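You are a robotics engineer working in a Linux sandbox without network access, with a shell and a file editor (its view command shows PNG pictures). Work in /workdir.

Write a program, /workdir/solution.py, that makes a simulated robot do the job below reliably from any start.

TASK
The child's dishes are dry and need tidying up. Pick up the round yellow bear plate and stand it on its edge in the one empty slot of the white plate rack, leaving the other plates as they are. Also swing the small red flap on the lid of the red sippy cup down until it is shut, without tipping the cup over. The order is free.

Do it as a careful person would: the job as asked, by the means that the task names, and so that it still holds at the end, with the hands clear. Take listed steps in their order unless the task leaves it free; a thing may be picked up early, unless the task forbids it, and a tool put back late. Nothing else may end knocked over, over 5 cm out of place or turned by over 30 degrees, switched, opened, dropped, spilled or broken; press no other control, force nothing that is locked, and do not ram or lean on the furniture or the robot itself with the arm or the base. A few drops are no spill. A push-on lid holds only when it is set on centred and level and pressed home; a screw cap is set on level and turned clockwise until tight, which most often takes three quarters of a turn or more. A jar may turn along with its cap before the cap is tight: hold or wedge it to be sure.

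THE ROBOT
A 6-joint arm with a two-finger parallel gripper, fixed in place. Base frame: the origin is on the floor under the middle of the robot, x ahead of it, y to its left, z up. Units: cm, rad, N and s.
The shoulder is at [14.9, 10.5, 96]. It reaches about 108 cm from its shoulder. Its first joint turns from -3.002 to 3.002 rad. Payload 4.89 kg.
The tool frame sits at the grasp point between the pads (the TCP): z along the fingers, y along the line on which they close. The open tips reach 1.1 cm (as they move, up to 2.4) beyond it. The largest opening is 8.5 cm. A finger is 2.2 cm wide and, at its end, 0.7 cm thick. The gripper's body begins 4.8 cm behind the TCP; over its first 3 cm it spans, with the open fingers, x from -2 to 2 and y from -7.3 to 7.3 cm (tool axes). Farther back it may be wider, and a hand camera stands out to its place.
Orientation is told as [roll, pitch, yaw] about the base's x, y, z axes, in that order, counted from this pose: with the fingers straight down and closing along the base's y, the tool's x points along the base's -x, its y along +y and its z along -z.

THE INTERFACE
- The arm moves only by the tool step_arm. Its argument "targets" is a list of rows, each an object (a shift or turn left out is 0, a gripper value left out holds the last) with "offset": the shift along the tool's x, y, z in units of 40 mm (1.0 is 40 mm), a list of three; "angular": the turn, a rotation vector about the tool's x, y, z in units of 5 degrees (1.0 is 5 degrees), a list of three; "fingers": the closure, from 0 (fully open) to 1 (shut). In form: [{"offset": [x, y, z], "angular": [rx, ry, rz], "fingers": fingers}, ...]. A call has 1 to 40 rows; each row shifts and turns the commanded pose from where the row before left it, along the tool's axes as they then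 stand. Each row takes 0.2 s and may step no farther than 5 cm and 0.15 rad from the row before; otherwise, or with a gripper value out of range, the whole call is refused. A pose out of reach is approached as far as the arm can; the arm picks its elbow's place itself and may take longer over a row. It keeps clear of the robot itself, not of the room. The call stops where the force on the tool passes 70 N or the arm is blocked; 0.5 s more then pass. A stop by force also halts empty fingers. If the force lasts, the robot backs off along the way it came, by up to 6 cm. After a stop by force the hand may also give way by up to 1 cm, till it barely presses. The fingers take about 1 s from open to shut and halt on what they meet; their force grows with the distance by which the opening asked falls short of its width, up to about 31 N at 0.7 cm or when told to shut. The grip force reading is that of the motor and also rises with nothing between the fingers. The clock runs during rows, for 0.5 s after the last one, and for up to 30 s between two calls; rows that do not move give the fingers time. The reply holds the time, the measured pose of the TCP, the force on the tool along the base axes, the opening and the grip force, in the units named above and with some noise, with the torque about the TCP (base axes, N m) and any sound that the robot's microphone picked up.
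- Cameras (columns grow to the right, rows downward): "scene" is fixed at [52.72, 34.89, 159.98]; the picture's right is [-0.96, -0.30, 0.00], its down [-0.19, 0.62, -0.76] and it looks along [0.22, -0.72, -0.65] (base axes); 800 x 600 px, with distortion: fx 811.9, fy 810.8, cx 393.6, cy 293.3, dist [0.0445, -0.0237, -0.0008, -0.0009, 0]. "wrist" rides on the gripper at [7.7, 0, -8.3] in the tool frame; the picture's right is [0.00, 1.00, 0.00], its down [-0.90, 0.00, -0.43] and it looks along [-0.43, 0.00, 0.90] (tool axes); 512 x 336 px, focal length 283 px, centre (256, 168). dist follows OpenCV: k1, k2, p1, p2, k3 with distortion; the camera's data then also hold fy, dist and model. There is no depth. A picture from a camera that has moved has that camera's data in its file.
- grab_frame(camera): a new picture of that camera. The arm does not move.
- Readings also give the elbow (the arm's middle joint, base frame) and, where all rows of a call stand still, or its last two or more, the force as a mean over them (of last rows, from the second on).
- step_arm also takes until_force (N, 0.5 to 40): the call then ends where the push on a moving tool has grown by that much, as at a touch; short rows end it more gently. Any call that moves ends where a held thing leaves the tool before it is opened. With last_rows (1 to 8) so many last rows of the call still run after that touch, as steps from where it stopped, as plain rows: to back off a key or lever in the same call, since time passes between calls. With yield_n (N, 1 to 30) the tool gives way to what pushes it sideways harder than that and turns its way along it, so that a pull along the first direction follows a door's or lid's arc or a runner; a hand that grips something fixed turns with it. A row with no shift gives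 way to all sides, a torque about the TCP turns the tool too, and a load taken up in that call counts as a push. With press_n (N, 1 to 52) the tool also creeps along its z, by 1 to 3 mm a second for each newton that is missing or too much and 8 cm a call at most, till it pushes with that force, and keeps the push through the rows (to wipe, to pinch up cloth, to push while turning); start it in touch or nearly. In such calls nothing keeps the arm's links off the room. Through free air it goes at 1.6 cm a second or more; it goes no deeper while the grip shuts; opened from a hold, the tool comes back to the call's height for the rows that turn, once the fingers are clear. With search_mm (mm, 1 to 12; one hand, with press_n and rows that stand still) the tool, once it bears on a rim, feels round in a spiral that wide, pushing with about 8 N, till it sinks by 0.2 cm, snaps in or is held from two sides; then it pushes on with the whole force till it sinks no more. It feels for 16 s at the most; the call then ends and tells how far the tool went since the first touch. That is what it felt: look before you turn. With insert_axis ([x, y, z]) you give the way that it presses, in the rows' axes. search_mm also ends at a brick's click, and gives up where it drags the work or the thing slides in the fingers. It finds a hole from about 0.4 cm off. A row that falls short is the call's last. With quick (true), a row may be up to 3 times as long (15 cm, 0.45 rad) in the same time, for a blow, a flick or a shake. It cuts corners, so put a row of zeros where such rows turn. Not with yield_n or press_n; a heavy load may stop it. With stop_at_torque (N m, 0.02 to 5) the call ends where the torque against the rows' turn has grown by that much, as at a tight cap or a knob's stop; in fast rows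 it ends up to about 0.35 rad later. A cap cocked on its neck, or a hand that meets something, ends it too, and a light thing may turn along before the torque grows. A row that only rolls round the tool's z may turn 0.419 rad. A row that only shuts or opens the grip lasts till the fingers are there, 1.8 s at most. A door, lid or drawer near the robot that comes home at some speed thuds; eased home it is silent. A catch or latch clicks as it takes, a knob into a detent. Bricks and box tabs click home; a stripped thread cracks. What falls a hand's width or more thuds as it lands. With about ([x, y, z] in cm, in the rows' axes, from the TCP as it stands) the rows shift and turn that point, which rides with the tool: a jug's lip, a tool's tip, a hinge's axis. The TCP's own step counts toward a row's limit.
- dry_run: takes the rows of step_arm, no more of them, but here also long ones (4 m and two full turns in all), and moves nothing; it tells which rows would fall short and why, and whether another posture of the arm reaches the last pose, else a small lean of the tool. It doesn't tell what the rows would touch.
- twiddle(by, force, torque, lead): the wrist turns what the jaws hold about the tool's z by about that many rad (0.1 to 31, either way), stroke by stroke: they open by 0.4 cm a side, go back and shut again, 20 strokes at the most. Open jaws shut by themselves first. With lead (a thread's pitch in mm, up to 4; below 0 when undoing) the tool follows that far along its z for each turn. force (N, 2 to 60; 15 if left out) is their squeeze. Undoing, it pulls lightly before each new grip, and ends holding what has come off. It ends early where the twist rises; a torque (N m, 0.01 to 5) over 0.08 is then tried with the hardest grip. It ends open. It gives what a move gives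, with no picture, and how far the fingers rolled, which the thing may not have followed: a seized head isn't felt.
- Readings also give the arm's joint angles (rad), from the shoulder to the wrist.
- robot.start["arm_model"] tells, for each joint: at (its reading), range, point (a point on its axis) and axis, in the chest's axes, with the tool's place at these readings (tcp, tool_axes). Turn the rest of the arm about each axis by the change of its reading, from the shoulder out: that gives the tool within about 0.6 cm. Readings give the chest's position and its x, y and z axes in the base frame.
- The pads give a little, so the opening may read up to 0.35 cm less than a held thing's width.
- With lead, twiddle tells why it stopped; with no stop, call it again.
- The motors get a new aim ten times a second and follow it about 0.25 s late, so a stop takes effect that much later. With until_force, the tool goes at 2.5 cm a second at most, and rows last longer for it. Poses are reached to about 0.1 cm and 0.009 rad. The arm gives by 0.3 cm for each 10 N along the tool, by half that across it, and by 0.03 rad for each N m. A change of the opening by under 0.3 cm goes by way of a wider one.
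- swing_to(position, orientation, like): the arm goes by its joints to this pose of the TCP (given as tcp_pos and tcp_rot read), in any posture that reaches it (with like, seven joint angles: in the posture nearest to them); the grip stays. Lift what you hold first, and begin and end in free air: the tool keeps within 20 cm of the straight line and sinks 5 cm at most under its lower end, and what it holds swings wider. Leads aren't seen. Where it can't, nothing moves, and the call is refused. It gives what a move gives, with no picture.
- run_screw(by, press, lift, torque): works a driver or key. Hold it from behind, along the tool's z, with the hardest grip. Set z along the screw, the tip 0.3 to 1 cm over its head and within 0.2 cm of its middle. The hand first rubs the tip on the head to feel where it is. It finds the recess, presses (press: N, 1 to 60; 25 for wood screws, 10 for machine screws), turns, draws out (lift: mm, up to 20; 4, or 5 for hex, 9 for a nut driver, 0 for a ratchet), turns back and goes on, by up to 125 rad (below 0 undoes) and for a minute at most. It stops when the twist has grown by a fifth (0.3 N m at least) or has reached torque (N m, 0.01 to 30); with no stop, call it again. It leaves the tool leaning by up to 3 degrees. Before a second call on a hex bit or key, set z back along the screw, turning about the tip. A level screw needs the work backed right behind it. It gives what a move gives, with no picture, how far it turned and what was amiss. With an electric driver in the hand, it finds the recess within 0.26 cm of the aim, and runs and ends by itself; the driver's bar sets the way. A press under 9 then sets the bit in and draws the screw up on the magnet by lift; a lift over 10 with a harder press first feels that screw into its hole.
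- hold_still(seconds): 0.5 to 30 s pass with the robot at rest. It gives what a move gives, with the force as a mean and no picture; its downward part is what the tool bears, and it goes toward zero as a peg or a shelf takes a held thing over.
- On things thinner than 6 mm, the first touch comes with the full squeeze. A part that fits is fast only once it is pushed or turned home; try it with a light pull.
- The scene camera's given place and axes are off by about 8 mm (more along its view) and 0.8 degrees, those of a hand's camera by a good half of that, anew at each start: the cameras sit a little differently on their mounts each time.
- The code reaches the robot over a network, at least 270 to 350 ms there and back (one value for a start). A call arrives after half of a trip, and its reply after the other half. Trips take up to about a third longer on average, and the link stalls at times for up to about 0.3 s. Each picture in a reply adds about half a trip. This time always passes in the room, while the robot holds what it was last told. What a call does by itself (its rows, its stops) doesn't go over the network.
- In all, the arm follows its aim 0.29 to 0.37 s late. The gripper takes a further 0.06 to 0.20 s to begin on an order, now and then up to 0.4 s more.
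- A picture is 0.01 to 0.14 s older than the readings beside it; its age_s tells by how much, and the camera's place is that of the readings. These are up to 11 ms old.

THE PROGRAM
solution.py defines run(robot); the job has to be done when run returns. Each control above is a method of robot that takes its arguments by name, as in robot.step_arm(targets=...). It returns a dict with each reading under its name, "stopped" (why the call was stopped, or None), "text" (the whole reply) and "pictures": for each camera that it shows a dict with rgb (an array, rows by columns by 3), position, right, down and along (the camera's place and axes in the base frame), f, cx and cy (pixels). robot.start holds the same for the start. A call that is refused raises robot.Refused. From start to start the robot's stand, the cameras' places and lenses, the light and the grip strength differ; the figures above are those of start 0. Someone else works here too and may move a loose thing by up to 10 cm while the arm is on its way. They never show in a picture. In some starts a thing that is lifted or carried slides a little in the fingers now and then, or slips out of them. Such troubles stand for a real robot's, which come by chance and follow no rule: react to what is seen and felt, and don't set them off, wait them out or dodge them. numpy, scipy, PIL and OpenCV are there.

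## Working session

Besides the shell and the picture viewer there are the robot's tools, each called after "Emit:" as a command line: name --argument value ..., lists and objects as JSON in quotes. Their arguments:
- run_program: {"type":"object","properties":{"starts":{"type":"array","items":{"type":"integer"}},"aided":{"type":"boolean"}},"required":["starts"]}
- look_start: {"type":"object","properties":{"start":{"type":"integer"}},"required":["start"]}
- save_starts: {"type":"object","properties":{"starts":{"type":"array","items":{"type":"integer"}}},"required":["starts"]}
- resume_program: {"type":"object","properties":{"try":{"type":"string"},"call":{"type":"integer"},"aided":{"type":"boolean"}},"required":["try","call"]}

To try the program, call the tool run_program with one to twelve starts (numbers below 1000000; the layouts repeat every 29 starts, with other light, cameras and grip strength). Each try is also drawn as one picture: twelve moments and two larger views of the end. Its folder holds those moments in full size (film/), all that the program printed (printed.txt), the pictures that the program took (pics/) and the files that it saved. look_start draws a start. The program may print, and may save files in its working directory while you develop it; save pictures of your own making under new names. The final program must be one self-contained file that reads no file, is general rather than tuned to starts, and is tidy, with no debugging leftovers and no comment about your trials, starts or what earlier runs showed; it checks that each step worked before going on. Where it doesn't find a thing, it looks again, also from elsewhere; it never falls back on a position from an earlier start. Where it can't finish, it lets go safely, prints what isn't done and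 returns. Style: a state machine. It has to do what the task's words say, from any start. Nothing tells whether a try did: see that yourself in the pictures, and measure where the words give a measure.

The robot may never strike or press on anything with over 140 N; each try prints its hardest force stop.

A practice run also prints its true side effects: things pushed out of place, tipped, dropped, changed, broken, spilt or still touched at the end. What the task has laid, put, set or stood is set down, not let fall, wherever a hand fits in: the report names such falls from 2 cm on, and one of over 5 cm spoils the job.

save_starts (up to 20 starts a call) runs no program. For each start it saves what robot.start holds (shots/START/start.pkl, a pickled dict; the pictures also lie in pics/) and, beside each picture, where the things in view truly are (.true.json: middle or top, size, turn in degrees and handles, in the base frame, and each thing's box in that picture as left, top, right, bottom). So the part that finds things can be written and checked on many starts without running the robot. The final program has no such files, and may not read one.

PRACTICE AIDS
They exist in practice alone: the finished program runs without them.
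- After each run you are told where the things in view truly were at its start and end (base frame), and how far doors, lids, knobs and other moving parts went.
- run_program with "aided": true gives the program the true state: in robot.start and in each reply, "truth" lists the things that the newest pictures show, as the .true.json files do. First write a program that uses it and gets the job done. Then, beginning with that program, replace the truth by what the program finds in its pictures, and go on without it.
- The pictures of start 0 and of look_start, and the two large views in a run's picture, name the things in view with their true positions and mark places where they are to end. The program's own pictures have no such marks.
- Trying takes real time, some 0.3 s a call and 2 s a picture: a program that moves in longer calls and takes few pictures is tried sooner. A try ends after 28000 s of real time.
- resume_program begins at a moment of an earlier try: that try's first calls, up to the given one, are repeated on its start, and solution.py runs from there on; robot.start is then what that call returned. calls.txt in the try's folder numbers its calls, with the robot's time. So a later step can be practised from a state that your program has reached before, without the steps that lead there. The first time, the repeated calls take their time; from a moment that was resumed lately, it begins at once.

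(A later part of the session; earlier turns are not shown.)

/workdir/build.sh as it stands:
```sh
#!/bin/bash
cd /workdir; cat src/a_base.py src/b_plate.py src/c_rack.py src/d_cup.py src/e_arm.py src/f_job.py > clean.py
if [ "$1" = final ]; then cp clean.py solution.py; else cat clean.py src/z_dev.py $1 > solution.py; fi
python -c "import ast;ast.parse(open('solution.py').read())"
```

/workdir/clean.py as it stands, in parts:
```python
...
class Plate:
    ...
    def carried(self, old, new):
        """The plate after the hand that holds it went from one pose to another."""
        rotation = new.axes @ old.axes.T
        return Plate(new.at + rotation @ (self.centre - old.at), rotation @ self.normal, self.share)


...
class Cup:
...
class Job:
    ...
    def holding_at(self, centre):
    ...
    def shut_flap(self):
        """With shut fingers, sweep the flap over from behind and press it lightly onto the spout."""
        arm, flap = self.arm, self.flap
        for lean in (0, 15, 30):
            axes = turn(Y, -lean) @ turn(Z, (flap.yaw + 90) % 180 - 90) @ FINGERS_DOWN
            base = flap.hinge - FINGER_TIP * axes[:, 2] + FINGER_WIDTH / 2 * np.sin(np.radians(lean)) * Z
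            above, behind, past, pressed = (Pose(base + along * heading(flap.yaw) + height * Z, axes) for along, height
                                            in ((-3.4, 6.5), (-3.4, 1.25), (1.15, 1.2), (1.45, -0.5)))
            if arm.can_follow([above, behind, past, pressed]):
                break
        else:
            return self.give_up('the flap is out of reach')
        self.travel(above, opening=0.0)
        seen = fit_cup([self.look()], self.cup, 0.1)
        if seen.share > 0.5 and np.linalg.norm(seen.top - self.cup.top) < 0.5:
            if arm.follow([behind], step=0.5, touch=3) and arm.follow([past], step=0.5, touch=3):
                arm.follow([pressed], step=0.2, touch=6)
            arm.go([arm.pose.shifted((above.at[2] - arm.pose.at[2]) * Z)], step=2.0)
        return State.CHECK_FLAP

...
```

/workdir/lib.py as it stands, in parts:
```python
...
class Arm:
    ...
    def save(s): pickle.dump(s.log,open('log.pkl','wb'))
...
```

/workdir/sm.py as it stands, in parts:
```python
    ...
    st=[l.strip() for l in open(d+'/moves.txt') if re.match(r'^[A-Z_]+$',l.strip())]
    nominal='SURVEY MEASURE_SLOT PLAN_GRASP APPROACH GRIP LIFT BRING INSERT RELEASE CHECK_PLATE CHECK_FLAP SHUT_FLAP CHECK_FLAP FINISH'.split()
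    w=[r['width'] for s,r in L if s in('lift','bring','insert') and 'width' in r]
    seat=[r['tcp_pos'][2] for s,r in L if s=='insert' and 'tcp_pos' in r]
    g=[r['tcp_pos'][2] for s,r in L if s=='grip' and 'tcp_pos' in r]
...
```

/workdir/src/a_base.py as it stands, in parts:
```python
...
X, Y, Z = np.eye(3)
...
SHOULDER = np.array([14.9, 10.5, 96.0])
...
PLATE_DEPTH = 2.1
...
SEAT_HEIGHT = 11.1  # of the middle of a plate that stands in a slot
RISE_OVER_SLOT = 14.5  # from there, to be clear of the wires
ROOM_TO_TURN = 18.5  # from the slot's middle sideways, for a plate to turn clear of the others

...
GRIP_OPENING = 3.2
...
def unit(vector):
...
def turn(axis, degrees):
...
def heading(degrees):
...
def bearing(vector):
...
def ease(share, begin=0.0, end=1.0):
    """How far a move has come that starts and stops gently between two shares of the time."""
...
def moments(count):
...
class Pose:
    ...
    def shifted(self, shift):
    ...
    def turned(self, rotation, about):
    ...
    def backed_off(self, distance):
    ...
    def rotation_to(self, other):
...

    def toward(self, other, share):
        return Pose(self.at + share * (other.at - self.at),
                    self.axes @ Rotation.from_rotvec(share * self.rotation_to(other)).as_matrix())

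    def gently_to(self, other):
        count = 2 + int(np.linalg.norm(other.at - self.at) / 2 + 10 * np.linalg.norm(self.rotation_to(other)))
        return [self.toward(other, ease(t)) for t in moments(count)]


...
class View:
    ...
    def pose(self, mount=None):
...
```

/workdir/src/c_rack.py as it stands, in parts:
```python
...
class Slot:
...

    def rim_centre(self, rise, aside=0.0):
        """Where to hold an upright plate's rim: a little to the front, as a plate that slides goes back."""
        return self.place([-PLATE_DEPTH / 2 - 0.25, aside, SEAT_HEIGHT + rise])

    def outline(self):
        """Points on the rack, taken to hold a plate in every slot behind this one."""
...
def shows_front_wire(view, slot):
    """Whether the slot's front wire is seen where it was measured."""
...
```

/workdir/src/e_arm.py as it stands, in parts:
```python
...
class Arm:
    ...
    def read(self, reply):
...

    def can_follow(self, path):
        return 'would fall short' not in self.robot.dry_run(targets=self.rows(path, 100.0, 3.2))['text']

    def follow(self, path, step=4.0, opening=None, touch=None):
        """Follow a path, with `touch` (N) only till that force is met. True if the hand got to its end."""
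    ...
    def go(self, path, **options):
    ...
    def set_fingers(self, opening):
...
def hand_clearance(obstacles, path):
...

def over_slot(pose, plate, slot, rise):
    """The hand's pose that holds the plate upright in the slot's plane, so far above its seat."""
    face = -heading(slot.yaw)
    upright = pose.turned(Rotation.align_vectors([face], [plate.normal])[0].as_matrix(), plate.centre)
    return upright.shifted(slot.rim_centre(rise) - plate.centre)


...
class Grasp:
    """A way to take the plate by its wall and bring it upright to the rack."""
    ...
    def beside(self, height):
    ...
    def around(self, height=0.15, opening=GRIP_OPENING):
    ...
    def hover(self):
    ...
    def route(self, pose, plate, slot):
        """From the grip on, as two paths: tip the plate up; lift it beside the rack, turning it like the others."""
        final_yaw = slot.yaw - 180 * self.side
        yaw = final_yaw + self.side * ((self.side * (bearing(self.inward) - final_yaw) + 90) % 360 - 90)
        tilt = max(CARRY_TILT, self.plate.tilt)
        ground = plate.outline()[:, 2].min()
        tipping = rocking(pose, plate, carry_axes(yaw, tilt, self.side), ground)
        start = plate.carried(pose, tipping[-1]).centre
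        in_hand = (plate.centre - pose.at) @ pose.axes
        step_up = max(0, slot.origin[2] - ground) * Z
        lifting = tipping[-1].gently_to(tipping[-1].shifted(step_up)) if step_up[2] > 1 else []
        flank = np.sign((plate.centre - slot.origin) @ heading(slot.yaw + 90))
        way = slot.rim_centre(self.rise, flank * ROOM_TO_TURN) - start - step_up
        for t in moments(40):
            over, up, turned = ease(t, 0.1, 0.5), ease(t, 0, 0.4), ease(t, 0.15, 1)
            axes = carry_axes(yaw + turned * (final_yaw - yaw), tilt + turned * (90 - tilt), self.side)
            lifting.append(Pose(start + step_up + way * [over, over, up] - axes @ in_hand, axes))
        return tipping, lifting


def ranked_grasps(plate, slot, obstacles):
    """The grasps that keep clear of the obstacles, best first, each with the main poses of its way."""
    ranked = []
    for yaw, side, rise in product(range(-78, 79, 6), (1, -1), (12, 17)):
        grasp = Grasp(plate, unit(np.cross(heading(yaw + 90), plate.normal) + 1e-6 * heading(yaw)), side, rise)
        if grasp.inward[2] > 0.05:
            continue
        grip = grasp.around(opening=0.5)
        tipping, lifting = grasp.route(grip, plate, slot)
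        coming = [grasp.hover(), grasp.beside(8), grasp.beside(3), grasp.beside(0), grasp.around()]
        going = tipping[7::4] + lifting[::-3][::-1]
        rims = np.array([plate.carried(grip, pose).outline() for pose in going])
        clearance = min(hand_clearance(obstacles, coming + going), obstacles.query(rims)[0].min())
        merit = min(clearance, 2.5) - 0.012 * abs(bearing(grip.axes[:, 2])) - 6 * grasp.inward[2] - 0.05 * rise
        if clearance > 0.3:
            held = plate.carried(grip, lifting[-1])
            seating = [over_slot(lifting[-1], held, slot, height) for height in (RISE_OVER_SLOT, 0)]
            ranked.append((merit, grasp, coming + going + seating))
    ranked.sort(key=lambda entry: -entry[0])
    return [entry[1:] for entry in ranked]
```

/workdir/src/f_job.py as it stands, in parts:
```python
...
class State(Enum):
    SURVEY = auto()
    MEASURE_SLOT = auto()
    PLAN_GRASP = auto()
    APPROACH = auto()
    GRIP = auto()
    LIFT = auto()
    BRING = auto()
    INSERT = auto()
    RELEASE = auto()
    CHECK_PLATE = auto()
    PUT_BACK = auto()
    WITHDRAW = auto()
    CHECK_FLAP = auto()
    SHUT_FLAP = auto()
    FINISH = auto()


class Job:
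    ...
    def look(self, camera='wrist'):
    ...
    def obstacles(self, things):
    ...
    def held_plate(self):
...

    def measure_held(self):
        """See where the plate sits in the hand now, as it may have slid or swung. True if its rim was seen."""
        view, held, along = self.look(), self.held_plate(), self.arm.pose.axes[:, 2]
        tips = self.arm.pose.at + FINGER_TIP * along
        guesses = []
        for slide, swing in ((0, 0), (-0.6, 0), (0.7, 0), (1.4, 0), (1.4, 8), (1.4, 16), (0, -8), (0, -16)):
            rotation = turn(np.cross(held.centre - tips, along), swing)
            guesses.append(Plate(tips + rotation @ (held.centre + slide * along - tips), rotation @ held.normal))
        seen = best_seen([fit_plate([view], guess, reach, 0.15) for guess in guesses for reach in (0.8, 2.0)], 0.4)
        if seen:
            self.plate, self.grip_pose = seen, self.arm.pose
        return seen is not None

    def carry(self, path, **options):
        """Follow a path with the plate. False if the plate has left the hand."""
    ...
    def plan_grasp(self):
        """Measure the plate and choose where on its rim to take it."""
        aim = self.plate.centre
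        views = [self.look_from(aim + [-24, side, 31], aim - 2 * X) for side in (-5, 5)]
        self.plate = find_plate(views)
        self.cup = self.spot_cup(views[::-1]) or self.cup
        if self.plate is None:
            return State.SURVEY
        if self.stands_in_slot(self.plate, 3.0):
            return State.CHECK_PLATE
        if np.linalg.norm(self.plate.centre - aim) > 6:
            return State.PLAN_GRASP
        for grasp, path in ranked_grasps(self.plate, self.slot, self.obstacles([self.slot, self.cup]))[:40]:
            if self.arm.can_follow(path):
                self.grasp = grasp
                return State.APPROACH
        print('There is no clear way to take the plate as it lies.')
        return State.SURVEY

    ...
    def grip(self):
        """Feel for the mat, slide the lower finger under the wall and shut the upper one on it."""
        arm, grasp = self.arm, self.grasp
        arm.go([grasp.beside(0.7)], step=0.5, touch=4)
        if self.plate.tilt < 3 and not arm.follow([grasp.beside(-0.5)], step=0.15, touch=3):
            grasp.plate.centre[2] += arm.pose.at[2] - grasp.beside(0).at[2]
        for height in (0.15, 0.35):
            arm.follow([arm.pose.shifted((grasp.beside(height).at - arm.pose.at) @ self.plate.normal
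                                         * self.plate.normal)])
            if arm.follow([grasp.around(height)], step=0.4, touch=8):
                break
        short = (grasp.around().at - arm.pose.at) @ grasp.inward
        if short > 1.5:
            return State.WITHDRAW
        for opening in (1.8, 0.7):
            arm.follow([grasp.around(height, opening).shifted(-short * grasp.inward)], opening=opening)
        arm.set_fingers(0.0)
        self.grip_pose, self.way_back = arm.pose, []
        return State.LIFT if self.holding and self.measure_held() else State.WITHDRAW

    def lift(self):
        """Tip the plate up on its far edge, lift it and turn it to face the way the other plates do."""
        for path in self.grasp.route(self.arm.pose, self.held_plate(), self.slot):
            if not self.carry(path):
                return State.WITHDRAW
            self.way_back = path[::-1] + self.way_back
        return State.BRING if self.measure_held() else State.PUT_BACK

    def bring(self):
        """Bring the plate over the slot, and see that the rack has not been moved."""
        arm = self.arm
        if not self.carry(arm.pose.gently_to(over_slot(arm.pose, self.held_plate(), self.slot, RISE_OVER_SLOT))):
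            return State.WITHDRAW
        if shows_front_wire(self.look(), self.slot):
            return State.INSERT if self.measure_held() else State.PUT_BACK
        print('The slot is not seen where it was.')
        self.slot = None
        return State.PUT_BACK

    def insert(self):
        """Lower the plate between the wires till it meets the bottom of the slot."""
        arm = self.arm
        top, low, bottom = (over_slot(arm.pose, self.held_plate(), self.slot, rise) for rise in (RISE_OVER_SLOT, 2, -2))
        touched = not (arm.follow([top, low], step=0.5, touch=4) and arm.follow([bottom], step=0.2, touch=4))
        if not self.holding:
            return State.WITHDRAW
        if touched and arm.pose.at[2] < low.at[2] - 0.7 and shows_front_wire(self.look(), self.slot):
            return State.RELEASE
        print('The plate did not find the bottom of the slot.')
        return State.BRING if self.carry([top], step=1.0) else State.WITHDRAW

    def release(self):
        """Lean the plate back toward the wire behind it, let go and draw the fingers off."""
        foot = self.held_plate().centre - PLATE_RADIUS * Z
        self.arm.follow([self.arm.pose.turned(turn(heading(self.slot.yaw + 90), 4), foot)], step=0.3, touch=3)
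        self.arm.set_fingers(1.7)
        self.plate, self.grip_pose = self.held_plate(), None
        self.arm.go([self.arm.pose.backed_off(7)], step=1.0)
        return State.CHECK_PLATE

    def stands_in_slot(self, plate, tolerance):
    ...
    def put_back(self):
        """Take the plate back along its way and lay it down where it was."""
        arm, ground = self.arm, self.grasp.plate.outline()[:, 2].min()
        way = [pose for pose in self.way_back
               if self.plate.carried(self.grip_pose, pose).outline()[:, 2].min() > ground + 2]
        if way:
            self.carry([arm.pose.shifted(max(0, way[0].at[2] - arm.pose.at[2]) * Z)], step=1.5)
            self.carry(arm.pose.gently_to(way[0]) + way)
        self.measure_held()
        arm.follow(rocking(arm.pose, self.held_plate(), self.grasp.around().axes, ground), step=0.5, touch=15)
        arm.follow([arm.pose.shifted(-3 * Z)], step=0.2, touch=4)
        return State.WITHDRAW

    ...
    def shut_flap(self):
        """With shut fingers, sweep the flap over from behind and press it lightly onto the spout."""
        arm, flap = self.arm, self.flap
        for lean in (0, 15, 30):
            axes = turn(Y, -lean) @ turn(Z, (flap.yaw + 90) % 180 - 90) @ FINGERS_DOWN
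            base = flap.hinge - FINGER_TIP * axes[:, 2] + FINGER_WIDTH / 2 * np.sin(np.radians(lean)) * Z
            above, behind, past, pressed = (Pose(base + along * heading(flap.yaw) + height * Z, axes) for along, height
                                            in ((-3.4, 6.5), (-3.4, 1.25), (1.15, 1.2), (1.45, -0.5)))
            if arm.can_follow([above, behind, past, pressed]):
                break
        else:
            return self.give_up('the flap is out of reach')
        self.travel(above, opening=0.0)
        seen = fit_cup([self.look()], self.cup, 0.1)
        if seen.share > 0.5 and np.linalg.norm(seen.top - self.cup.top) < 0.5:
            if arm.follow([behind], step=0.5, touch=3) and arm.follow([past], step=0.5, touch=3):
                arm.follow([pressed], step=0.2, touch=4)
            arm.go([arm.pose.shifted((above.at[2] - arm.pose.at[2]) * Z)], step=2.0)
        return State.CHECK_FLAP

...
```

View /workdir/tmp/side.png

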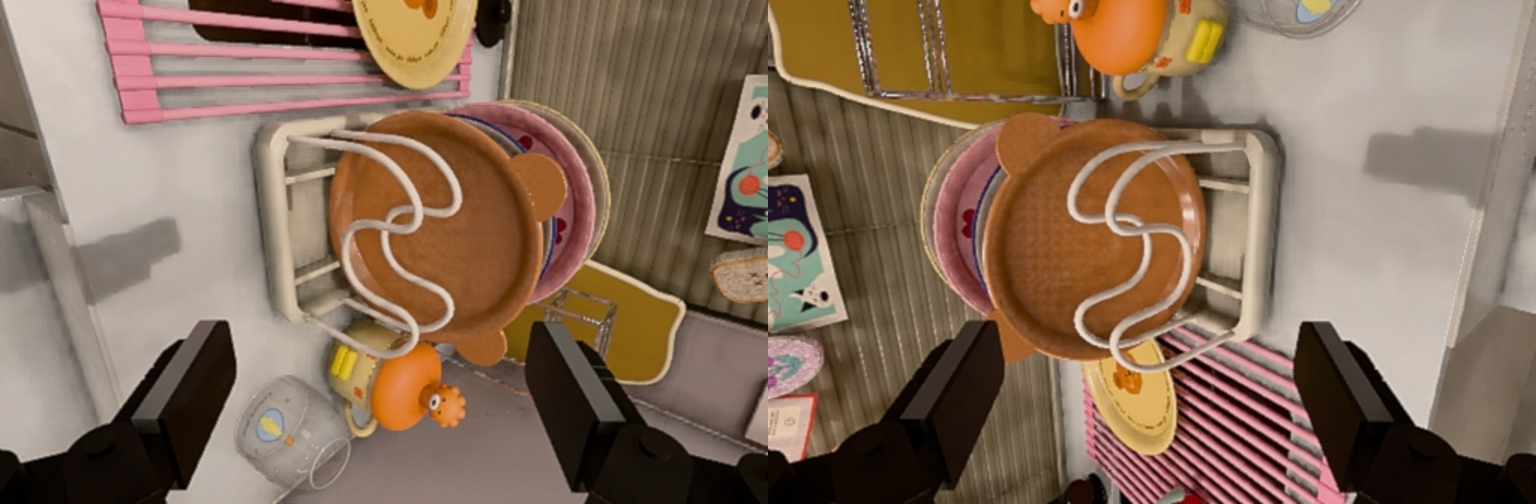

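```bash
cd /workdir; python - <<'E'
s=open('src/e_arm.py').read()
s=s.replace('''def over_slot(pose, plate, slot, rise):
    """The hand's pose that holds the plate upright in the slot's plane, so far above its seat."""
    face = -heading(slot.yaw)
    upright = pose.turned(Rotation.align_vectors([face], [plate.normal])[0].as_matrix(), plate.centre)
    return upright.shifted(slot.rim_centre(rise) - plate.centre)
''','''def in_slot_plane(pose, plate, slot, rise, aside=0.0):
    """The hand's pose that holds the plate upright in the slot's plane, so far above and beside its seat."""
    rotation = Rotation.align_vectors([-heading(slot.yaw)], [plate.normal])[0].as_matrix()
    return pose.turned(rotation, plate.centre).shifted(slot.rim_centre(rise, aside) - plate.centre)
''')
s=s.replace("flank = np.sign((plate.centre - slot.origin) @ heading(slot.yaw + 90))","flank = np.sign(slot.local(plate.centre)[1])")
i=s.index('def ranked_grasps')
s=s[:i]+'''def ranked_grasps(plate, slot, obstacles):
    """The grasps that keep clear of the obstacles, best first, each with the main poses of its way."""
    lies_near = np.linalg.norm(np.abs(slot.local(plate.centre)) - [0, ROOM_TO_TURN, PLATE_DEPTH]) < 20
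    rises = (7, 10, RISE_OVER_SLOT) if lies_near else (RISE_OVER_SLOT, RISE_OVER_SLOT + 5)
    ranked = []
    for yaw, side, rise in product(range(-78, 79, 6), (1, -1), rises):
        grasp = Grasp(plate, unit(np.cross(heading(yaw + 90), plate.normal) + 1e-6 * heading(yaw)), side, rise)
        if grasp.inward[2] > 0.05:
            continue
        grip = grasp.around(opening=0.5)
        tipping, lifting = grasp.route(grip, plate, slot)
        coming = [grasp.hover(), grasp.beside(8), grasp.beside(3), grasp.beside(0), grasp.around()]
        going = tipping[7::4] + lifting[::-2][::-1]
        rims = np.array([plate.carried(grip, pose).outline() for pose in going])
        clearance = min(hand_clearance(obstacles, coming + going), obstacles.query(rims)[0].min())
        merit = min(clearance, 1.5) - 0.012 * abs(bearing(grip.axes[:, 2])) - 6 * grasp.inward[2] - 0.1 * rise
        if clearance > 0.3:
            seating = [in_slot_plane(grip, plate, slot, height) for height in (RISE_OVER_SLOT, 0)]
            ranked.append((merit, grasp, coming + going + seating))
    ranked.sort(key=lambda entry: -entry[0])
    return [entry[1:] for entry in ranked]
'''.replace("seating = [in_slot_plane(grip, plate, slot, height) for height in (RISE_OVER_SLOT, 0)]","held = plate.carried(grip, lifting[-1])\n            seating = [in_slot_plane(lifting[-1], held, slot, height) for height in (RISE_OVER_SLOT, 0)]")
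s=s.replace('''    def can_follow(self, path):
        return''','''    def can_follow(self, path, spare=0.0):
        """Whether the arm reaches each pose of the path with so much of its length to spare."""
        path = [pose.shifted(spare * unit(pose.at - SHOULDER)) for pose in path]
        return''')
open('src/e_arm.py','w').write(s)

s=open('src/c_rack.py').read()
s=s.replace('''    def rim_centre(''','''    def local(self, place):
        return (place - self.origin) @ turn(Z, self.yaw)

    def rim_centre(''')
open('src/c_rack.py','w').write(s)

s=open('src/a_base.py').read()
s=s.replace("ROOM_TO_TURN = 18.5  #","RISE_IN_SLOT = 2.0  # from there, to be clear of the rack's frame\nROOM_TO_TURN = 19.0  #")
s=s.replace('''    def toward(self, other, share):''','''    def distance_to(self, other):
        """How far the hand has to move, its turning included."""
        return np.linalg.norm(other.at - self.at) + 20 * np.linalg.norm(self.rotation_to(other))

    def toward(self, other, share):''')
s=s.replace("""        count = 2 + int(np.linalg.norm(other.at - self.at) / 2 + 10 * np.linalg.norm(self.rotation_to(other)))
        return [self.toward(other, ease(t)) for t in moments(count)]""","""        return [self.toward(other, ease(t)) for t in moments(2 + int(self.distance_to(other) / 2))]""")
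open('src/a_base.py','w').write(s)

s=open('src/f_job.py').read()
s=s.replace("    BRING = auto()\n    INSERT = auto()\n","    ENTER = auto()\n    HOLD_OVER_SLOT = auto()\n    SEAT = auto()\n")
i=s.index('    def lift(self):'); j=s.index('    def release(self):')
s=s[:i]+'''    def lift(self):
        """Tip the plate up on its far edge, lift it beside the rack and turn it to face like the other plates."""
        tipping, lifting = self.grasp.route(self.arm.pose, self.held_plate(), self.slot)
        self.way_back = (tipping + lifting)[::-1]
        if not (self.carry(tipping) and self.carry(lifting)):
            return State.WITHDRAW
        return State.ENTER if self.measure_held() else State.PUT_BACK

    def enter(self):
        """Feel the plate's way in between the wires, till it hangs just over the bottom of the slot."""
        _, aside, height = self.slot.local(self.held_plate().centre)
        outside, inside = self.holding_at(height - SEAT_HEIGHT, aside), self.holding_at(RISE_IN_SLOT)
        if not self.carry(self.arm.pose.gently_to(outside)):
            return State.WITHDRAW
        if self.arm.follow([inside], step=0.6, touch=4) and shows_front_wire(self.look(), self.slot):
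            return State.SEAT
        if not self.holding:
            return State.WITHDRAW
        print('The plate did not get into the slot.')
        return State.HOLD_OVER_SLOT if self.carry([outside], step=1.0) else State.WITHDRAW

    def hold_over_slot(self):
        """Bring the plate over the slot, and see from there whether the rack has been moved."""
        over = self.holding_at(RISE_OVER_SLOT)
        raised = self.arm.pose.shifted((over.at[2] - self.arm.pose.at[2]) * Z)
        if not self.carry(self.arm.pose.gently_to(raised) + raised.gently_to(over)):
            return State.WITHDRAW
        if shows_front_wire(self.look(), self.slot):
            return State.ENTER if self.measure_held() else State.PUT_BACK
        print('The slot is not seen where it was.')
        self.slot = None
        return State.PUT_BACK

    def seat(self):
        """Lower the plate till the bottom of the slot bears it."""
        self.measure_held()
        inside, bottom = self.holding_at(RISE_IN_SLOT), self.holding_at(-RISE_IN_SLOT)
        touched = not self.arm.follow([inside, bottom], step=0.2, touch=4)
        if not self.holding:
            return State.WITHDRAW
        if touched and self.arm.pose.at[2] < inside.at[2] - RISE_IN_SLOT / 2:
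            return State.RELEASE
        print('The plate did not find the bottom of the slot.')
        return State.HOLD_OVER_SLOT

'''+s[j:]
s=s.replace('''    def measure_held(self):''','''    def holding_at(self, rise, aside=0.0):
        return in_slot_plane(self.arm.pose, self.held_plate(), self.slot, rise, aside)

    def measure_held(self):''')
s=s.replace("if self.arm.can_follow(path):\n                self.grasp","if self.arm.can_follow(path, spare=1.0):\n                self.grasp")
s=s.replace("self.grip_pose, self.way_back = arm.pose, []","self.grip_pose = arm.pose")
i=s.index("        way = [pose for pose in self.way_back"); j=s.index("        self.measure_held()\n        arm.follow(rocking")
s=s[:i]+'''        reached = np.argmin([arm.pose.distance_to(pose) for pose in self.way_back])
        way = [pose for pose in self.way_back[reached:]
               if self.plate.carried(self.grip_pose, pose).outline()[:, 2].min() > ground + 2]
        if way:
            above = way[0].shifted(max(0, arm.pose.at[2] - way[0].at[2]) * Z)
            self.carry(arm.pose.gently_to(above) + above.gently_to(way[0]) + way)
'''+s[j:]
s=s.replace("arm.follow([pressed], step=0.2, touch=4)","arm.follow([pressed], step=0.2, touch=6)")
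open('src/f_job.py','w').write(s)

s=open('sm.py').read()
s=s.replace("LIFT BRING INSERT RELEASE","LIFT ENTER SEAT RELEASE").replace("s=='insert'","s=='seat'").replace("'lift','bring','insert'","'lift','enter','hold_over_slot','seat'")
open('sm.py','w').write(s)
E
./build.sh
cat > tmp/h2.py <<'E'
exec(open('/workdir/clean.py').read())
import time
np.set_printoptions(precision=2,suppress=True,linewidth=170)
slot=Slot(np.array([74.7,-35.9,88.05]),0); cup=Cup(np.array([76.8,-2.6,98.7]),94)
pl=Plate(np.array([88.7,-16.1,91.0]),Z.copy())
ob=cKDTree(np.vstack([slot.outline(),cup.outline()]))
t=time.time(); R=ranked_grasps(pl,slot,ob); print(time.time()-t,len(R))
for g,path in R[:8]:
    grip=g.around(opening=.5); tip,lift=g.route(grip,pl,slot)
    cl=[round(float(ob.query(pl.carried(grip,p).outline())[0].min()),1) for p in path[5:-2]]
    print(round(bearing(g.inward)),g.side,g.rise,'hand',round(hand_clearance(ob,path[:-2]),1),'rim',cl,'len',np.linalg.norm(np.diff([p.at for p in lift],axis=0),axis=1).sum().round(1), len(path))
print(np.array([p.at for p in R[0][1]]).round(0).tolist())
E
python tmp/h2.py
```

```text
1.811115026473999 18
0 1 7 hand 2.2 rim [2.0, 1.4, 1.2, 1.4, 1.2, 1.1, 1.1, 1.2, 0.9, 1.5, 1.5, 3.3, 5.1, 6.1, 6.3, 5.9, 4.9, 3.6, 2.4, 1.9, 2.8, 3.7, 3.8, 3.9] len 21.3 31
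-6 1 10 hand 2.0 rim [2.2, 1.8, 1.6, 1.9, 1.7, 1.5, 1.3, 1.7, 1.5, 2.3, 2.6, 3.9, 5.2, 6.1, 6.2, 5.9, 5.1, 4.1, 3.3, 3.1, 3.7, 4.4, 4.8, 5.0] len 23.3 31
-6 1 7 hand 2.0 rim [2.2, 1.8, 1.6, 1.9, 1.8, 1.6, 1.3, 1.5, 0.9, 1.4, 1.9, 3.6, 5.2, 6.1, 6.2, 5.7, 4.7, 3.4, 2.3, 2.0, 2.8, 3.7, 3.8, 3.9] len 20.8 31
-12 1 7 hand 0.7 rim [2.3, 2.2, 2.1, 2.1, 2.1, 1.9, 1.8, 1.6, 1.5, 1.5, 2.3, 3.9, 5.3, 6.1, 6.0, 5.4, 4.6, 3.2, 2.2, 2.0, 2.9, 3.7, 3.8, 3.9] len 20.5 31
6 1 7 hand 0.6 rim [2.0, 1.2, 1.0, 0.7, 0.5, 0.9, 0.8, 0.7, 0.9, 1.5, 1.4, 3.0, 4.9, 6.1, 6.5, 6.1, 5.1, 3.8, 2.5, 1.9, 2.7, 3.7, 3.8, 3.9] len 21.9 31
6 -1 7 hand 1.8 rim [2.0, 1.2, 1.0, 0.7, 0.5, 0.9, 0.8, 0.9, 1.7, 2.0, 2.9, 2.8, 3.5, 4.2, 4.3, 4.1, 3.7, 3.2, 3.2, 3.5, 3.6, 3.8, 3.9, 3.9] len 21.2 31
-6 1 14.5 hand 2.0 rim [2.2, 1.8, 1.6, 1.9, 1.7, 1.2, 1.4, 2.1, 2.8, 3.9, 4.7, 5.4, 6.4, 7.0, 7.2, 7.0, 6.6, 6.0, 5.5, 5.4, 5.6, 6.1, 6.4, 6.5] len 27.1 31
0 1 10 hand 2.2 rim [2.0, 1.4, 1.2, 1.4, 1.1, 1.0, 0.7, 1.4, 1.5, 2.2, 2.4, 3.7, 5.2, 6.1, 6.3, 6.1, 5.2, 4.2, 3.4, 3.1, 3.6, 4.3, 4.8, 5.0] len 23.7 31
[[72.0, -16.0, 107.0], [77.0, -16.0, 100.0], [77.0, -16.0, 95.0], [77.0, -16.0, 92.0], [81.0, -16.0, 92.0], [80.0, -16.0, 96.0], [80.0, -16.0, 99.0], [80.0, -16.0, 101.0], [80.0, -16.0, 103.0], [80.0, -16.0, 103.0], [80.0, -16.0, 104.0], [80.0, -16.0, 106.0], [78.0, -16.0, 108.0], [77.0, -16.0, 110.0], [75.0, -15.0, 111.0], [73.0, -15.0, 113.0], [72.0, -14.0, 113.0], [71.0, -14.0, 114.0], [72.0, -14.0, 114.0], [73.0, -14.0, 114.0], [74.0, -14.0, 114.0], [74.0, -15.0, 114.0], [74.0, -16.0, 115.0], [74.0, -16.0, 115.0], [74.0, -17.0, 115.0], [74.0, -17.0, 115.0], [73.0, -17.0, 115.0], [73.0, -17.0, 115.0], [73.0, -17.0, 115.0], [73.0, -36.0, 122.0], [73.0, -36.0, 108.0]]
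```

```bash
cd /workdir; cat > tmp/h3.py <<'E'
src=open('/workdir/clean.py').read()
import numpy as np
np.set_printoptions(precision=2,suppress=True,linewidth=170)
for room in (19,20,20.5):
  for timing in ("ease(t, 0.1, 0.5), ease(t, 0, 0.4), ease(t, 0.15, 1)","ease(t, 0.1, 0.55), ease(t, 0, 0.35), ease(t, 0.2, 1)"):
    exec(src.replace("ROOM_TO_TURN = 19.0",f"ROOM_TO_TURN = {room}").replace("ease(t, 0.1, 0.5), ease(t, 0, 0.4), ease(t, 0.15, 1)",timing))
    slot=Slot(np.array([74.7,-35.9,88.05]),0); cup=Cup(np.array([76.8,-2.6,98.7]),94)
    pl=Plate(np.array([88.7,-16.1,91.0]),Z.copy())
    o1,o2=cKDTree(slot.outline()),cKDTree(cup.outline())
    for yaw in (-6,):
      for rise in (7,8.5):
        g=Grasp(pl,heading(yaw),1,rise); grip=g.around(opening=.5); p2=Plate(pl.centre+1.0*g.inward,Z); tip,lift=g.route(grip,p2,slot)
        rims=[p2.carried(grip,p).outline() for p in lift]
        print(room,timing[-40:],yaw,rise,'rack',round(min(o1.query(r)[0].min() for r in rims),1),'cup',round(min(o2.query(r)[0].min() for r in rims),1),'maxrot',max(np.linalg.norm(a.rotation_to(b)) for a,b in zip(lift,lift[1:])).round(3))
E
python tmp/h3.py
```

```text
19  0.5), ease(t, 0, 0.4), ease(t, 0.15, 1) -6 7 rack 0.9 cup 4.0 maxrot 0.144
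19  0.5), ease(t, 0, 0.4), ease(t, 0.15, 1) -6 8.5 rack 1.0 cup 4.7 maxrot 0.144
19 0.55), ease(t, 0, 0.35), ease(t, 0.2, 1) -6 7 rack 1.0 cup 4.0 maxrot 0.153
19 0.55), ease(t, 0, 0.35), ease(t, 0.2, 1) -6 8.5 rack 0.9 cup 4.7 maxrot 0.153
20  0.5), ease(t, 0, 0.4), ease(t, 0.15, 1) -6 7 rack 1.1 cup 3.2 maxrot 0.144
20  0.5), ease(t, 0, 0.4), ease(t, 0.15, 1) -6 8.5 rack 1.1 cup 4.3 maxrot 0.144
20 0.55), ease(t, 0, 0.35), ease(t, 0.2, 1) -6 7 rack 1.1 cup 3.2 maxrot 0.153
20 0.55), ease(t, 0, 0.35), ease(t, 0.2, 1) -6 8.5 rack 1.0 cup 4.3 maxrot 0.153
20.5  0.5), ease(t, 0, 0.4), ease(t, 0.15, 1) -6 7 rack 1.1 cup 2.9 maxrot 0.144
20.5  0.5), ease(t, 0, 0.4), ease(t, 0.15, 1) -6 8.5 rack 1.1 cup 4.0 maxrot 0.144
20.5 0.55), ease(t, 0, 0.35), ease(t, 0.2, 1) -6 7 rack 1.1 cup 2.9 maxrot 0.153
20.5 0.55), ease(t, 0, 0.35), ease(t, 0.2, 1) -6 8.5 rack 1.0 cup 4.0 maxrot 0.153
```

```bash
cd /workdir; sed -i 's/ROOM_TO_TURN = 19.0/ROOM_TO_TURN = 19.5/' src/a_base.py; sed -i 's/rises = (7, 10, RISE_OVER_SLOT)/rises = (6, 10, RISE_OVER_SLOT)/' src/e_arm.py; ./build.sh; python tmp/h2.py | head -4 | cut -c1-200
```

```text
1.8325254917144775 18
-6 1 6 hand 2.0 rim [2.2, 1.8, 1.6, 1.9, 1.8, 1.6, 1.3, 1.2, 1.2, 1.5, 2.3, 4.1, 5.4, 6.2, 6.7, 6.3, 5.2, 3.8, 2.5, 2.1, 2.9, 3.6, 3.2, 3.2] len 20.2 31
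0 1 6 hand 2.2 rim [2.0, 1.4, 1.2, 1.4, 1.2, 1.0, 0.9, 1.4, 0.8, 1.2, 1.7, 3.7, 5.1, 5.9, 6.9, 6.5, 5.4, 4.0, 2.6, 2.1, 2.8, 3.6, 3.2, 3.2] len 20.7 31
-6 1 10 hand 2.0 rim [2.2, 1.8, 1.6, 1.9, 1.7, 1.5, 1.3, 1.8, 1.6, 2.6, 2.9, 4.3, 5.7, 6.5, 6.7, 6.4, 5.6, 4.6, 3.7, 3.5, 3.9, 4.6, 5.1, 5.2] len 23.4 31
```

Emit:
run_program --starts '[33,41,46]' --aided true

```text
start 33: the program ran to its end; ended at 133 s after 59 calls; force stops 0; side effects: none; picture: runs/019_start33/film.png
truly, at the start (base frame, cm): yellow bear plate middle [94.0, -11.0, 89.9], turned -90.0 degrees; sippy cup flap middle [81.6, 2.4, 100.1], turned to 110.0 degrees (shut 0.0, open 120.0); sippy cup lid middle [81.8, 2.4, 95.1], turned -86.0 degrees; red sippy cup middle [81.8, 2.4, 93.2], turned -86.0 degrees
truly, at the end (base frame, cm): yellow bear plate middle [80.2, -30.9, 98.8], turned 90.0 degrees; front plate rack slot top [79.7, -30.9, 89.7], turned -90.0 degrees; sippy cup flap middle [80.2, 2.3, 99.3], turned to -0.0 degrees (shut 0.0, open 120.0); sippy cup lid middle [81.8, 2.4, 95.1], turned -86.0 degrees; red sippy cup middle [81.8, 2.4, 93.2], turned -86.0 degrees; tap spout middle [98.5, 19.2, 116.5], turned to 0.0 degrees (shut -35.0, open 75.0); drying rack rod middle [87.3, 6.4, 88.4], turned to -0.0 degrees (shut -60.0, open 75.0); drying rack rod middle [87.3, 4.6, 88.4], turned to 0.0 degrees (shut -60.0, open 75.0); drying rack rod middle [87.3, 8.3, 88.4], turned to 0.0 degrees (shut -60.0, open 75.0); drying rack rod middle [87.3, 2.7, 88.4], turned to 0.0 degrees (shut -60.0, open 75.0); drying rack rod middle [87.3, 10.1, 88.4], turned to -0.0 degrees (shut -60.0, open 75.0); drying rack rod middle [87.3, 0.9, 88.4], turned to -0.0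 degrees (shut -60.0, open 75.0); drying rack rod middle [87.3, -1.0, 88.4], turned to -0.0 degrees (shut -60.0, open 75.0); drying rack rod middle [87.3, -2.9, 88.4], turned to 0.0 degrees (shut -60.0, open 75.0); drying rack rod middle [87.3, -4.7, 88.4], turned to -0.0 degrees (shut -60.0, open 75.0); roll-up drying rack middle [87.3, -6.6, 88.4], turned -90.0 degrees
truly, parts that move: sippy cup flap turns from 0 (shut) to 120 (open) degrees: 110 at the start, -0 to 110 on the way, -0 at the end; drying rack rod turns from -60 (shut) to 75 (open) degrees: -0 at the start, -0 to -0 on the way, -0 at the end; drying rack rod turns from -60 (shut) to 75 (open) degrees: 0 at the start, 0 to 0 on the way, 0 at the end; drying rack rod turns from -60 (shut) to 75 (open) degrees: 0 at the start, 0 to 0.1 on the way, 0 at the end; drying rack rod turns from -60 (shut) to 75 (open) degrees: -0 at the start, -0 to -0 on the way, -0 at the end; drying rack rod turns from -60 (shut) to 75 (open) degrees: 0 at the start, 0 to 0 on the way, -0 at the end; drying rack rod turns from -60 (shut) to 75 (open) degrees: 0 at the start, 0 to 0 on the way, 0 at the end; drying rack rod turns from -60 (shut) to 75 (open) degrees: -0 at the start, -0 to -0 on the way, 0 at the end
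Done: the yellow plate stands in the rack and the sippy cup's flap is shut.

start 41: the program ran to its end; ended at 128 s after 59 calls; force stops 0; side effects: none; picture: runs/019_start41/film.png
truly, at the start (base frame, cm): yellow bear plate middle [89.0, -16.0, 89.9], turned -90.0 degrees; sippy cup flap middle [76.6, -2.6, 100.1], turned to 110.0 degrees (shut 0.0, open 120.0)
truly, at the end (base frame, cm): yellow bear plate middle [75.0, -35.9, 98.8], turned 90.0 degrees; front plate rack slot top [74.7, -35.9, 89.7], turned -90.0 degrees; sippy cup flap middle [75.2, -2.8, 99.3], turned to -0.0 degrees (shut 0.0, open 120.0); sippy cup lid middle [76.8, -2.6, 95.1], turned -86.0 degrees; red sippy cup middle [76.8, -2.6, 93.2], turned -86.0 degrees; tap spout middle [93.5, 14.1, 116.5], turned to 0.0 degrees (shut -35.0, open 75.0); drying rack rod middle [82.3, 1.4, 88.4], turned to 0.0 degrees (shut -60.0, open 75.0); drying rack rod middle [82.3, -0.4, 88.4], turned to -0.0 degrees (shut -60.0, open 75.0); drying rack rod middle [82.3, 3.3, 88.4], turned to -0.0 degrees (shut -60.0, open 75.0); drying rack rod middle [82.3, -2.3, 88.4], turned to 0.0 degrees (shut -60.0, open 75.0); drying rack rod middle [82.3, 5.1, 88.4], turned to -0.0 degrees (shut -60.0, open 75.0); drying rack rod middle [82.3, -4.2, 88.4], turned to -0.0 degrees (shut -60.0, open 75.0); drying rack rod middle [82.3, -6.0, 88.4], turned to -0.0 degrees (shut -60.0, open 75.0); drying rack rod middle [82.3, -7.9, 88.4], turned to 0.0 degrees (shut -60.0, open 75.0); drying rack rod middle [82.3, -9.7, 88.4], turned to -0.0 degrees (shut -60.0, open 75.0); roll-up drying rack middle [82.3, -11.6, 88.4], turned -90.0 degrees
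truly, parts that move: sippy cup flap turns from 0 (shut) to 120 (open) degrees: 110 at the start, -0 to 110 on the way, -0 at the end; drying rack rod turns from -60 (shut) to 75 (open) degrees: 0 at the start, 0 to 0 on the way, 0 at the end; drying rack rod turns from -60 (shut) to 75 (open) degrees: -0 at the start, -0 to -0 on the way, -0 at the end; drying rack rod turns from -60 (shut) to 75 (open) degrees: -0 at the start, -0 to -0 on the way, -0 at the end; drying rack rod turns from -60 (shut) to 75 (open) degrees: 0 at the start, 0 to 0 on the way, 0 at the end; drying rack rod turns from -60 (shut) to 75 (open) degrees: 0 at the start, 0 to 0 on the way, -0 at the end; drying rack rod turns from -60 (shut) to 75 (open) degrees: 0 at the start, 0 to 0 on the way, -0 at the end; drying rack rod turns from -60 (shut) to 75 (open) degrees: -0 at the start, -0 to -0 on the way, 0 at the end
Done: the yellow plate stands in the rack and the sippy cup's flap is shut.

start 46: the program ran to its end; ended at 127 s after 59 calls; force stops 0; side effects: none; picture: runs/019_start46/film.png
truly, at the start (base frame, cm): yellow bear plate middle [84.0, -11.0, 89.9], turned -90.0 degrees; front plate rack slot top [69.7, -30.9, 89.7], turned -90.0 degrees; sippy cup flap middle [71.6, 2.4, 100.1], turned to 110.0 degrees (shut 0.0, open 120.0); sippy cup lid middle [71.8, 2.4, 95.1], turned -86.0 degrees; red sippy cup middle [71.8, 2.4, 93.2], turned -86.0 degrees; drying rack rod middle [77.3, -2.9, 88.4], turned to 0.0 degrees (shut -60.0, open 75.0); drying rack rod middle [77.3, -1.0, 88.4], turned to -0.0 degrees (shut -60.0, open 75.0); drying rack rod middle [77.3, -4.7, 88.4], turned to 0.0 degrees (shut -60.0, open 75.0); drying rack rod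 middle [77.3, 0.9, 88.4], turned to 0.0 degrees (shut -60.0, open 75.0); roll-up drying rack middle [77.3, -6.6, 88.4], turned -90.0 degrees; drying rack rod middle [77.3, 2.7, 88.4], turned to -0.0 degrees (shut -60.0, open 75.0); drying rack rod middle [77.3, -8.4, 88.4], turned to -0.0 degrees (shut -60.0, open 75.0); drying rack rod middle [77.3, 4.6, 88.4], turned to 0.0 degrees (shut -60.0, open 75.0); drying rack rod middle [77.3, -10.3, 88.4], turned to 0.0 degrees (shut -60.0, open 75.0); drying rack rod middle [77.3, 6.4, 88.4], turned to 0.0 degrees (shut -60.0, open 75.0); drying rack rod middle [77.3, -12.1, 88.4], turned to -0.0 degrees (shut -60.0, open 75.0)
truly, at the end (base frame, cm): yellow bear plate middle [70.2, -30.9, 98.8], turned 90.0 degrees; front plate rack slot top [69.7, -30.9, 89.7], turned -90.0 degrees; sippy cup flap middle [70.2, 2.3, 99.3], turned to -0.0 degrees (shut 0.0, open 120.0); sippy cup lid middle [71.8, 2.4, 95.1], turned -86.0 degrees; red sippy cup middle [71.8, 2.4, 93.2], turned -86.0 degrees; tap spout middle [88.5, 19.2, 116.5], turned to 0.0 degrees (shut -35.0, open 75.0); drying rack rod middle [77.3, 6.4, 88.4], turned to 0.0 degrees (shut -60.0, open 75.0); drying rack rod middle [77.3, 4.6, 88.4], turned to -0.0 degrees (shut -60.0, open 75.0); drying rack rod middle [77.3, 8.3, 88.4], turned to -0.0 degrees (shut -60.0, open 75.0); drying rack rod middle [77.3, 2.7, 88.4], turned to 0.0 degrees (shut -60.0, open 75.0); drying rack rod middle [77.3, 10.1, 88.4], turned to 0.0 degrees (shut -60.0, open 75.0); drying rack rod middle [77.3, 0.9, 88.4], turned to -0.0 degrees (shut -60.0, open 75.0); drying rack rod middle [77.3, -1.0, 88.4], turned to -0.0 degrees (shut -60.0, open 75.0); drying rack rod middle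 [77.3, -2.9, 88.4], turned to 0.0 degrees (shut -60.0, open 75.0); drying rack rod middle [77.3, -4.7, 88.4], turned to -0.0 degrees (shut -60.0, open 75.0); roll-up drying rack middle [77.3, -6.6, 88.4], turned -90.0 degrees
truly, parts that move: sippy cup flap turns from 0 (shut) to 120 (open) degrees: 110 at the start, -0 to 110 on the way, -0 at the end; drying rack rod turns from -60 (shut) to 75 (open) degrees: 0 at the start, 0 to 0 on the way, 0 at the end; drying rack rod turns from -60 (shut) to 75 (open) degrees: -0 at the start, -0 to -0 on the way, -0 at the end; drying rack rod turns from -60 (shut) to 75 (open) degrees: 0 at the start, 0 to 0 on the way, -0 at the end; drying rack rod turns from -60 (shut) to 75 (open) degrees: 0 at the start, 0 to 0 on the way, -0 at the end; drying rack rod turns from -60 (shut) to 75 (open) degrees: -0 at the start, -0 to -0 on the way, 0 at the end; drying rack rod turns from -60 (shut) to 75 (open) degrees: -0 at the start, -0 to -0 on the way, -0 at the end; drying rack rod turns from -60 (shut) to 75 (open) degrees: 0 at the start, 0 to 0 on the way, -0 at the end
Done: the yellow plate stands in the rack and the sippy cup's flap is shut.
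```

```bash
cd /workdir; python sm.py 019 | cut -c1-330; for s in 33 41; do sed -n '/^LIFT/,/^CHECK_PLATE/p' runs/019_start$s/moves.txt | sed -E 's/slot \(array.*grasp/grasp/; s/np.float64//g; s/array//g' | cut -c1-140 | head -45; done; python - <<'E'
from PIL import Image
import glob
im=Image.new('RGB',(1536,672))
for k,s in enumerate((33,41)):
    fs=sorted(glob.glob(f'runs/019_start{s}/pics/*wrist.png'))
    for i,f in enumerate(fs[10:13]): im.paste(Image.open(f).convert('RGB'),(512*i,336*k))
im.save('tmp/side.png')
E
```

```text
019_start33 ok rel [8.1, 8.6, None, None] seat [109.04] Fmax 5 tilt 85 ['(-6, 1, 6)'] []
019_start41 ok rel [8.1, 9.3, None, None] seat [109.56] Fmax 5 tilt 83 ['(-6, 1, 6)'] []
019_start46 ok rel [7.9, 8.6, None, None] seat [108.91] Fmax 4 tilt 85 ['(-6, 1, 6)'] []
LIFT
   31 20  [85.39, -10.29, 103.14] F [0.5, -0.7, 0.5] w 0.4 t 65.6   
   32 40  [78.28, -11.85, 114.54] F [0.8, -0.3, -3.9] w 0.4 t 74.6   
   33 pic {'camera': 'wrist'}
      TRUTH yellow bear plate [ 79.9 -11.6 104.5] 87.0 90 None
   -> ENTER cpu 0.5 plate (([ 80.01, -11.46, 105.  ]), ([-1.  ,  0.05,  0.01]), (0.65)) grasp (-6, 1, 6)
ENTER
   34 2  [77.68, -11.81, 114.58] F [0.3, 0.5, -3.6] w 0.4 t 77.1   
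   35 34 4 [77.61, -31.65, 110.88] F [0.9, 0.3, -2.2] w 0.4 t 86.3   
   36 pic {'camera': 'wrist'}
   -> SEAT cpu 0.0 plate (([ 79.39, -31.18, 101.36]), ([-1.,  0., -0.]), (0.65)) grasp (-6, 1, 6)
SEAT
   37 pic {'camera': 'wrist'}
   38 23 4 [77.42, -31.36, 109.04] F [0.4, -0.6, -2.3] w 0.4 t 92.0 stopped in row 16: the force on the tool changed by as much   
   -> RELEASE cpu 0.4 plate (([ 79.54, -30.93,  99.26]), ([-1.,  0., -0.]), (0.55)) grasp (-6, 1, 6)
RELEASE
   39 5 3 [78.73, -31.34, 109.06] F [-1.8, 0.7, -0.8] w 0.4 t 94.0   
   40 1  [78.8, -31.37, 109.01] F [-0.9, 0.1, -0.1] w 1.68 t 95.4   
   41 8  [74.31, -31.64, 114.49] F [-0.8, 0.0, 0.1] w 1.68 t 98.0   
   -> CHECK_PLATE cpu 0.0 plate (([ 80.25, -30.93,  99.11]), ([-1.  , -0.  ,  0.07]), (0.55)) grasp (-6, 1, 6)
CHECK_PLATE
LIFT
   31 20  [80.2, -15.1, 103.29] F [0.5, -0.3, -1.2] w 0.44 t 63.1   
   32 40  [73.08, -16.84, 114.48] F [1.0, 0.0, -2.8] w 0.38 t 72.0   
   33 pic {'camera': 'wrist'}
      TRUTH yellow bear plate [ 75.3 -16.5 104. ] 87.0 90 None
   -> ENTER cpu 0.5 plate (([ 75.36, -16.42, 104.49]), ([-1.  ,  0.04, -0.  ]), (0.79)) grasp (-6, 1, 6)
ENTER
   34 2  [72.32, -16.87, 114.47] F [-0.3, -0.1, -3.3] w 0.38 t 74.3   
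   35 33 4 [72.24, -36.36, 110.98] F [-0.6, -0.1, -3.0] w 0.38 t 83.2   
   36 pic {'camera': 'wrist'}
   -> SEAT cpu 0.0 plate (([ 74.46, -35.85, 100.98]), ([-1., -0., -0.]), (0.79)) grasp (-6, 1, 6)
SEAT
   37 pic {'camera': 'wrist'}
   38 23 4 [71.81, -36.34, 109.56] F [1.5, -0.3, -3.5] w 0.38 t 88.3 stopped in row 16: the force on the tool changed by as much   
   -> RELEASE cpu 0.4 plate (([ 74.4 , -35.8 ,  99.16]), ([-1., -0.,  0.]), (0.68)) grasp (-6, 1, 6)
RELEASE
   39 5 3 [73.21, -36.32, 109.81] F [-0.5, -0.5, -0.2] w 0.01 t 90.6 stopped in row 5: the force on the tool changed by as much a  
   40 1  [73.2, -36.32, 109.69] F [-0.2, 0.1, 0.8] w 1.68 t 92.2   
   41 8  [68.75, -36.64, 115.16] F [0.8, -0.9, 0.3] w 1.68 t 94.8   
   -> CHECK_PLATE cpu 0.0 plate (([ 75.08, -35.78,  99.14]), ([-1.  , -0.  ,  0.07]), (0.68)) grasp (-6, 1, 6)
CHECK_PLATE
```

View /workdir/tmp/side.png

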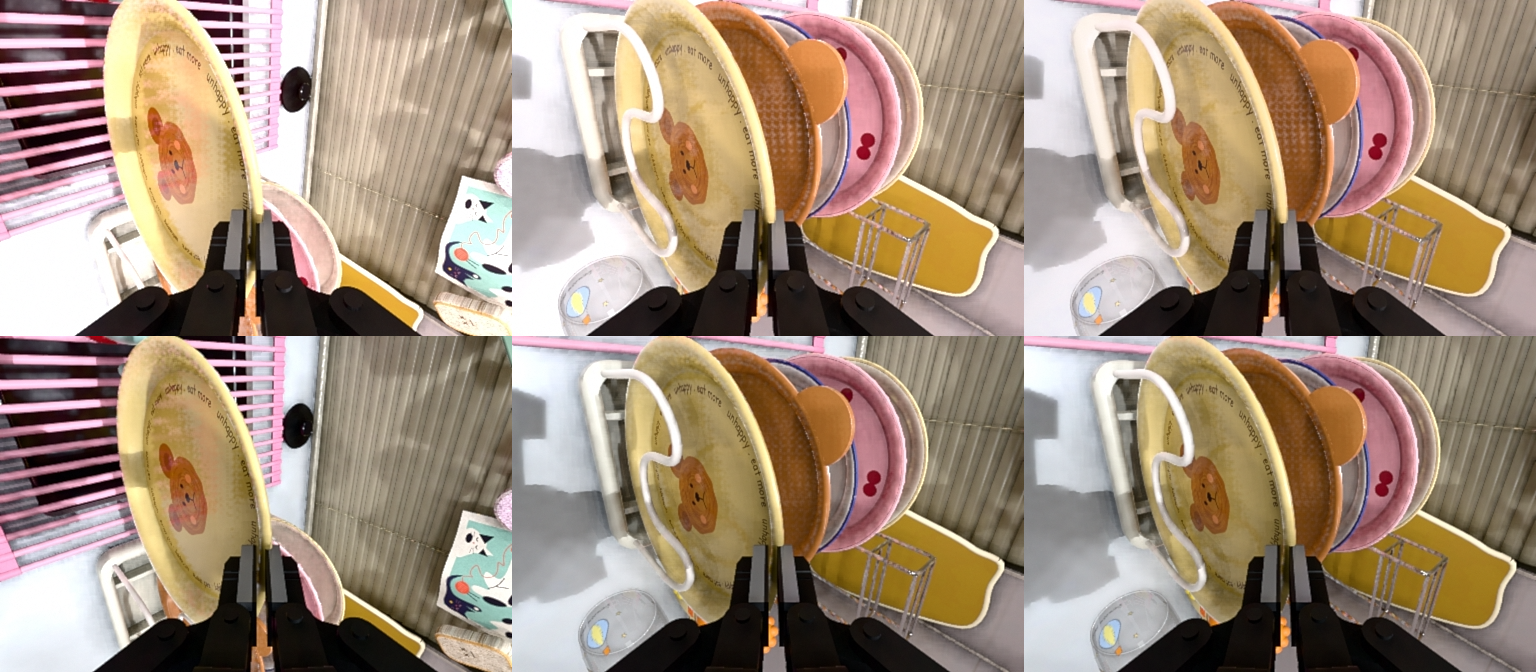

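```bash
cd /workdir; cat > x2.py <<'E'

def prepare(job):
    f = job.robot.f
    def truth():
        rep = job.robot.grab_frame(camera='wrist')
        t = [t for t in rep['truth'] if t['name'] == 'yellow bear plate']
        return (np.array(t[0]['centre']), t[0]['tilt']) if t else (None, None)
    def grip():
        arm, grasp = job.arm, job.grasp
        arm.go([grasp.beside(0.7)], step=0.5, touch=4)
        if not arm.follow([grasp.beside(-0.5)], step=0.15, touch=3):
            grasp.plate.centre[2] += arm.pose.at[2] - grasp.beside(0).at[2]
        c0 = truth()[0]
        for low, push, op in [(0.15, 0, .7), (0.0, 0, .7), (-0.15, 0, .7), (-0.3, 0, .7), (0.15, 0.6, .8), (0.0, 0.5, .8), (0.15, 0, .7), (-0.15, 0, .7)]:
            arm.follow([grasp.beside(0.15)], opening=GRIP_OPENING)
            arm.follow([grasp.around(0.15)], step=0.4, touch=8)
            arm.follow([grasp.around(min(0.15, low + 0.1), 1.8)], opening=1.8)
            arm.follow([grasp.around(low, op)], opening=op)
            if push: arm.follow([arm.pose.backed_off(-push)], step=0.15, touch=3)
            F1 = job.robot.log[-1][1]['contact_force']
            arm.set_fingers(0.0)
            F2 = job.robot.log[-1][1]['contact_force']
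            c, tilt = truth()
            print('REL', low, push, op, (c - arm.pose.at) @ arm.pose.axes, tilt, 'z', arm.pose.at[2], 'moved', c - c0, F1, F2, arm.opening, file=f)
            arm.follow([arm.pose.shifted((c0 - c) * [1, 1, 0] + 0.2 * Z)], step=0.4)
            arm.follow([arm.pose.shifted(0.6 * Z)], opening=1.8)
            arm.follow([grasp.around(0.3).shifted(-1.5 * grasp.inward)], opening=GRIP_OPENING)
            arm.follow([grasp.beside(0.3)], step=1)
            c1 = truth()[0]
            if c1 is not None: grasp.plate.centre[:2] += (c1 - c0)[:2]; c0 = c1
        return State.FINISH
    job.grip = grip; job.finish = lambda: None
E
./build.sh x2.py
```

```text
(no output)
```

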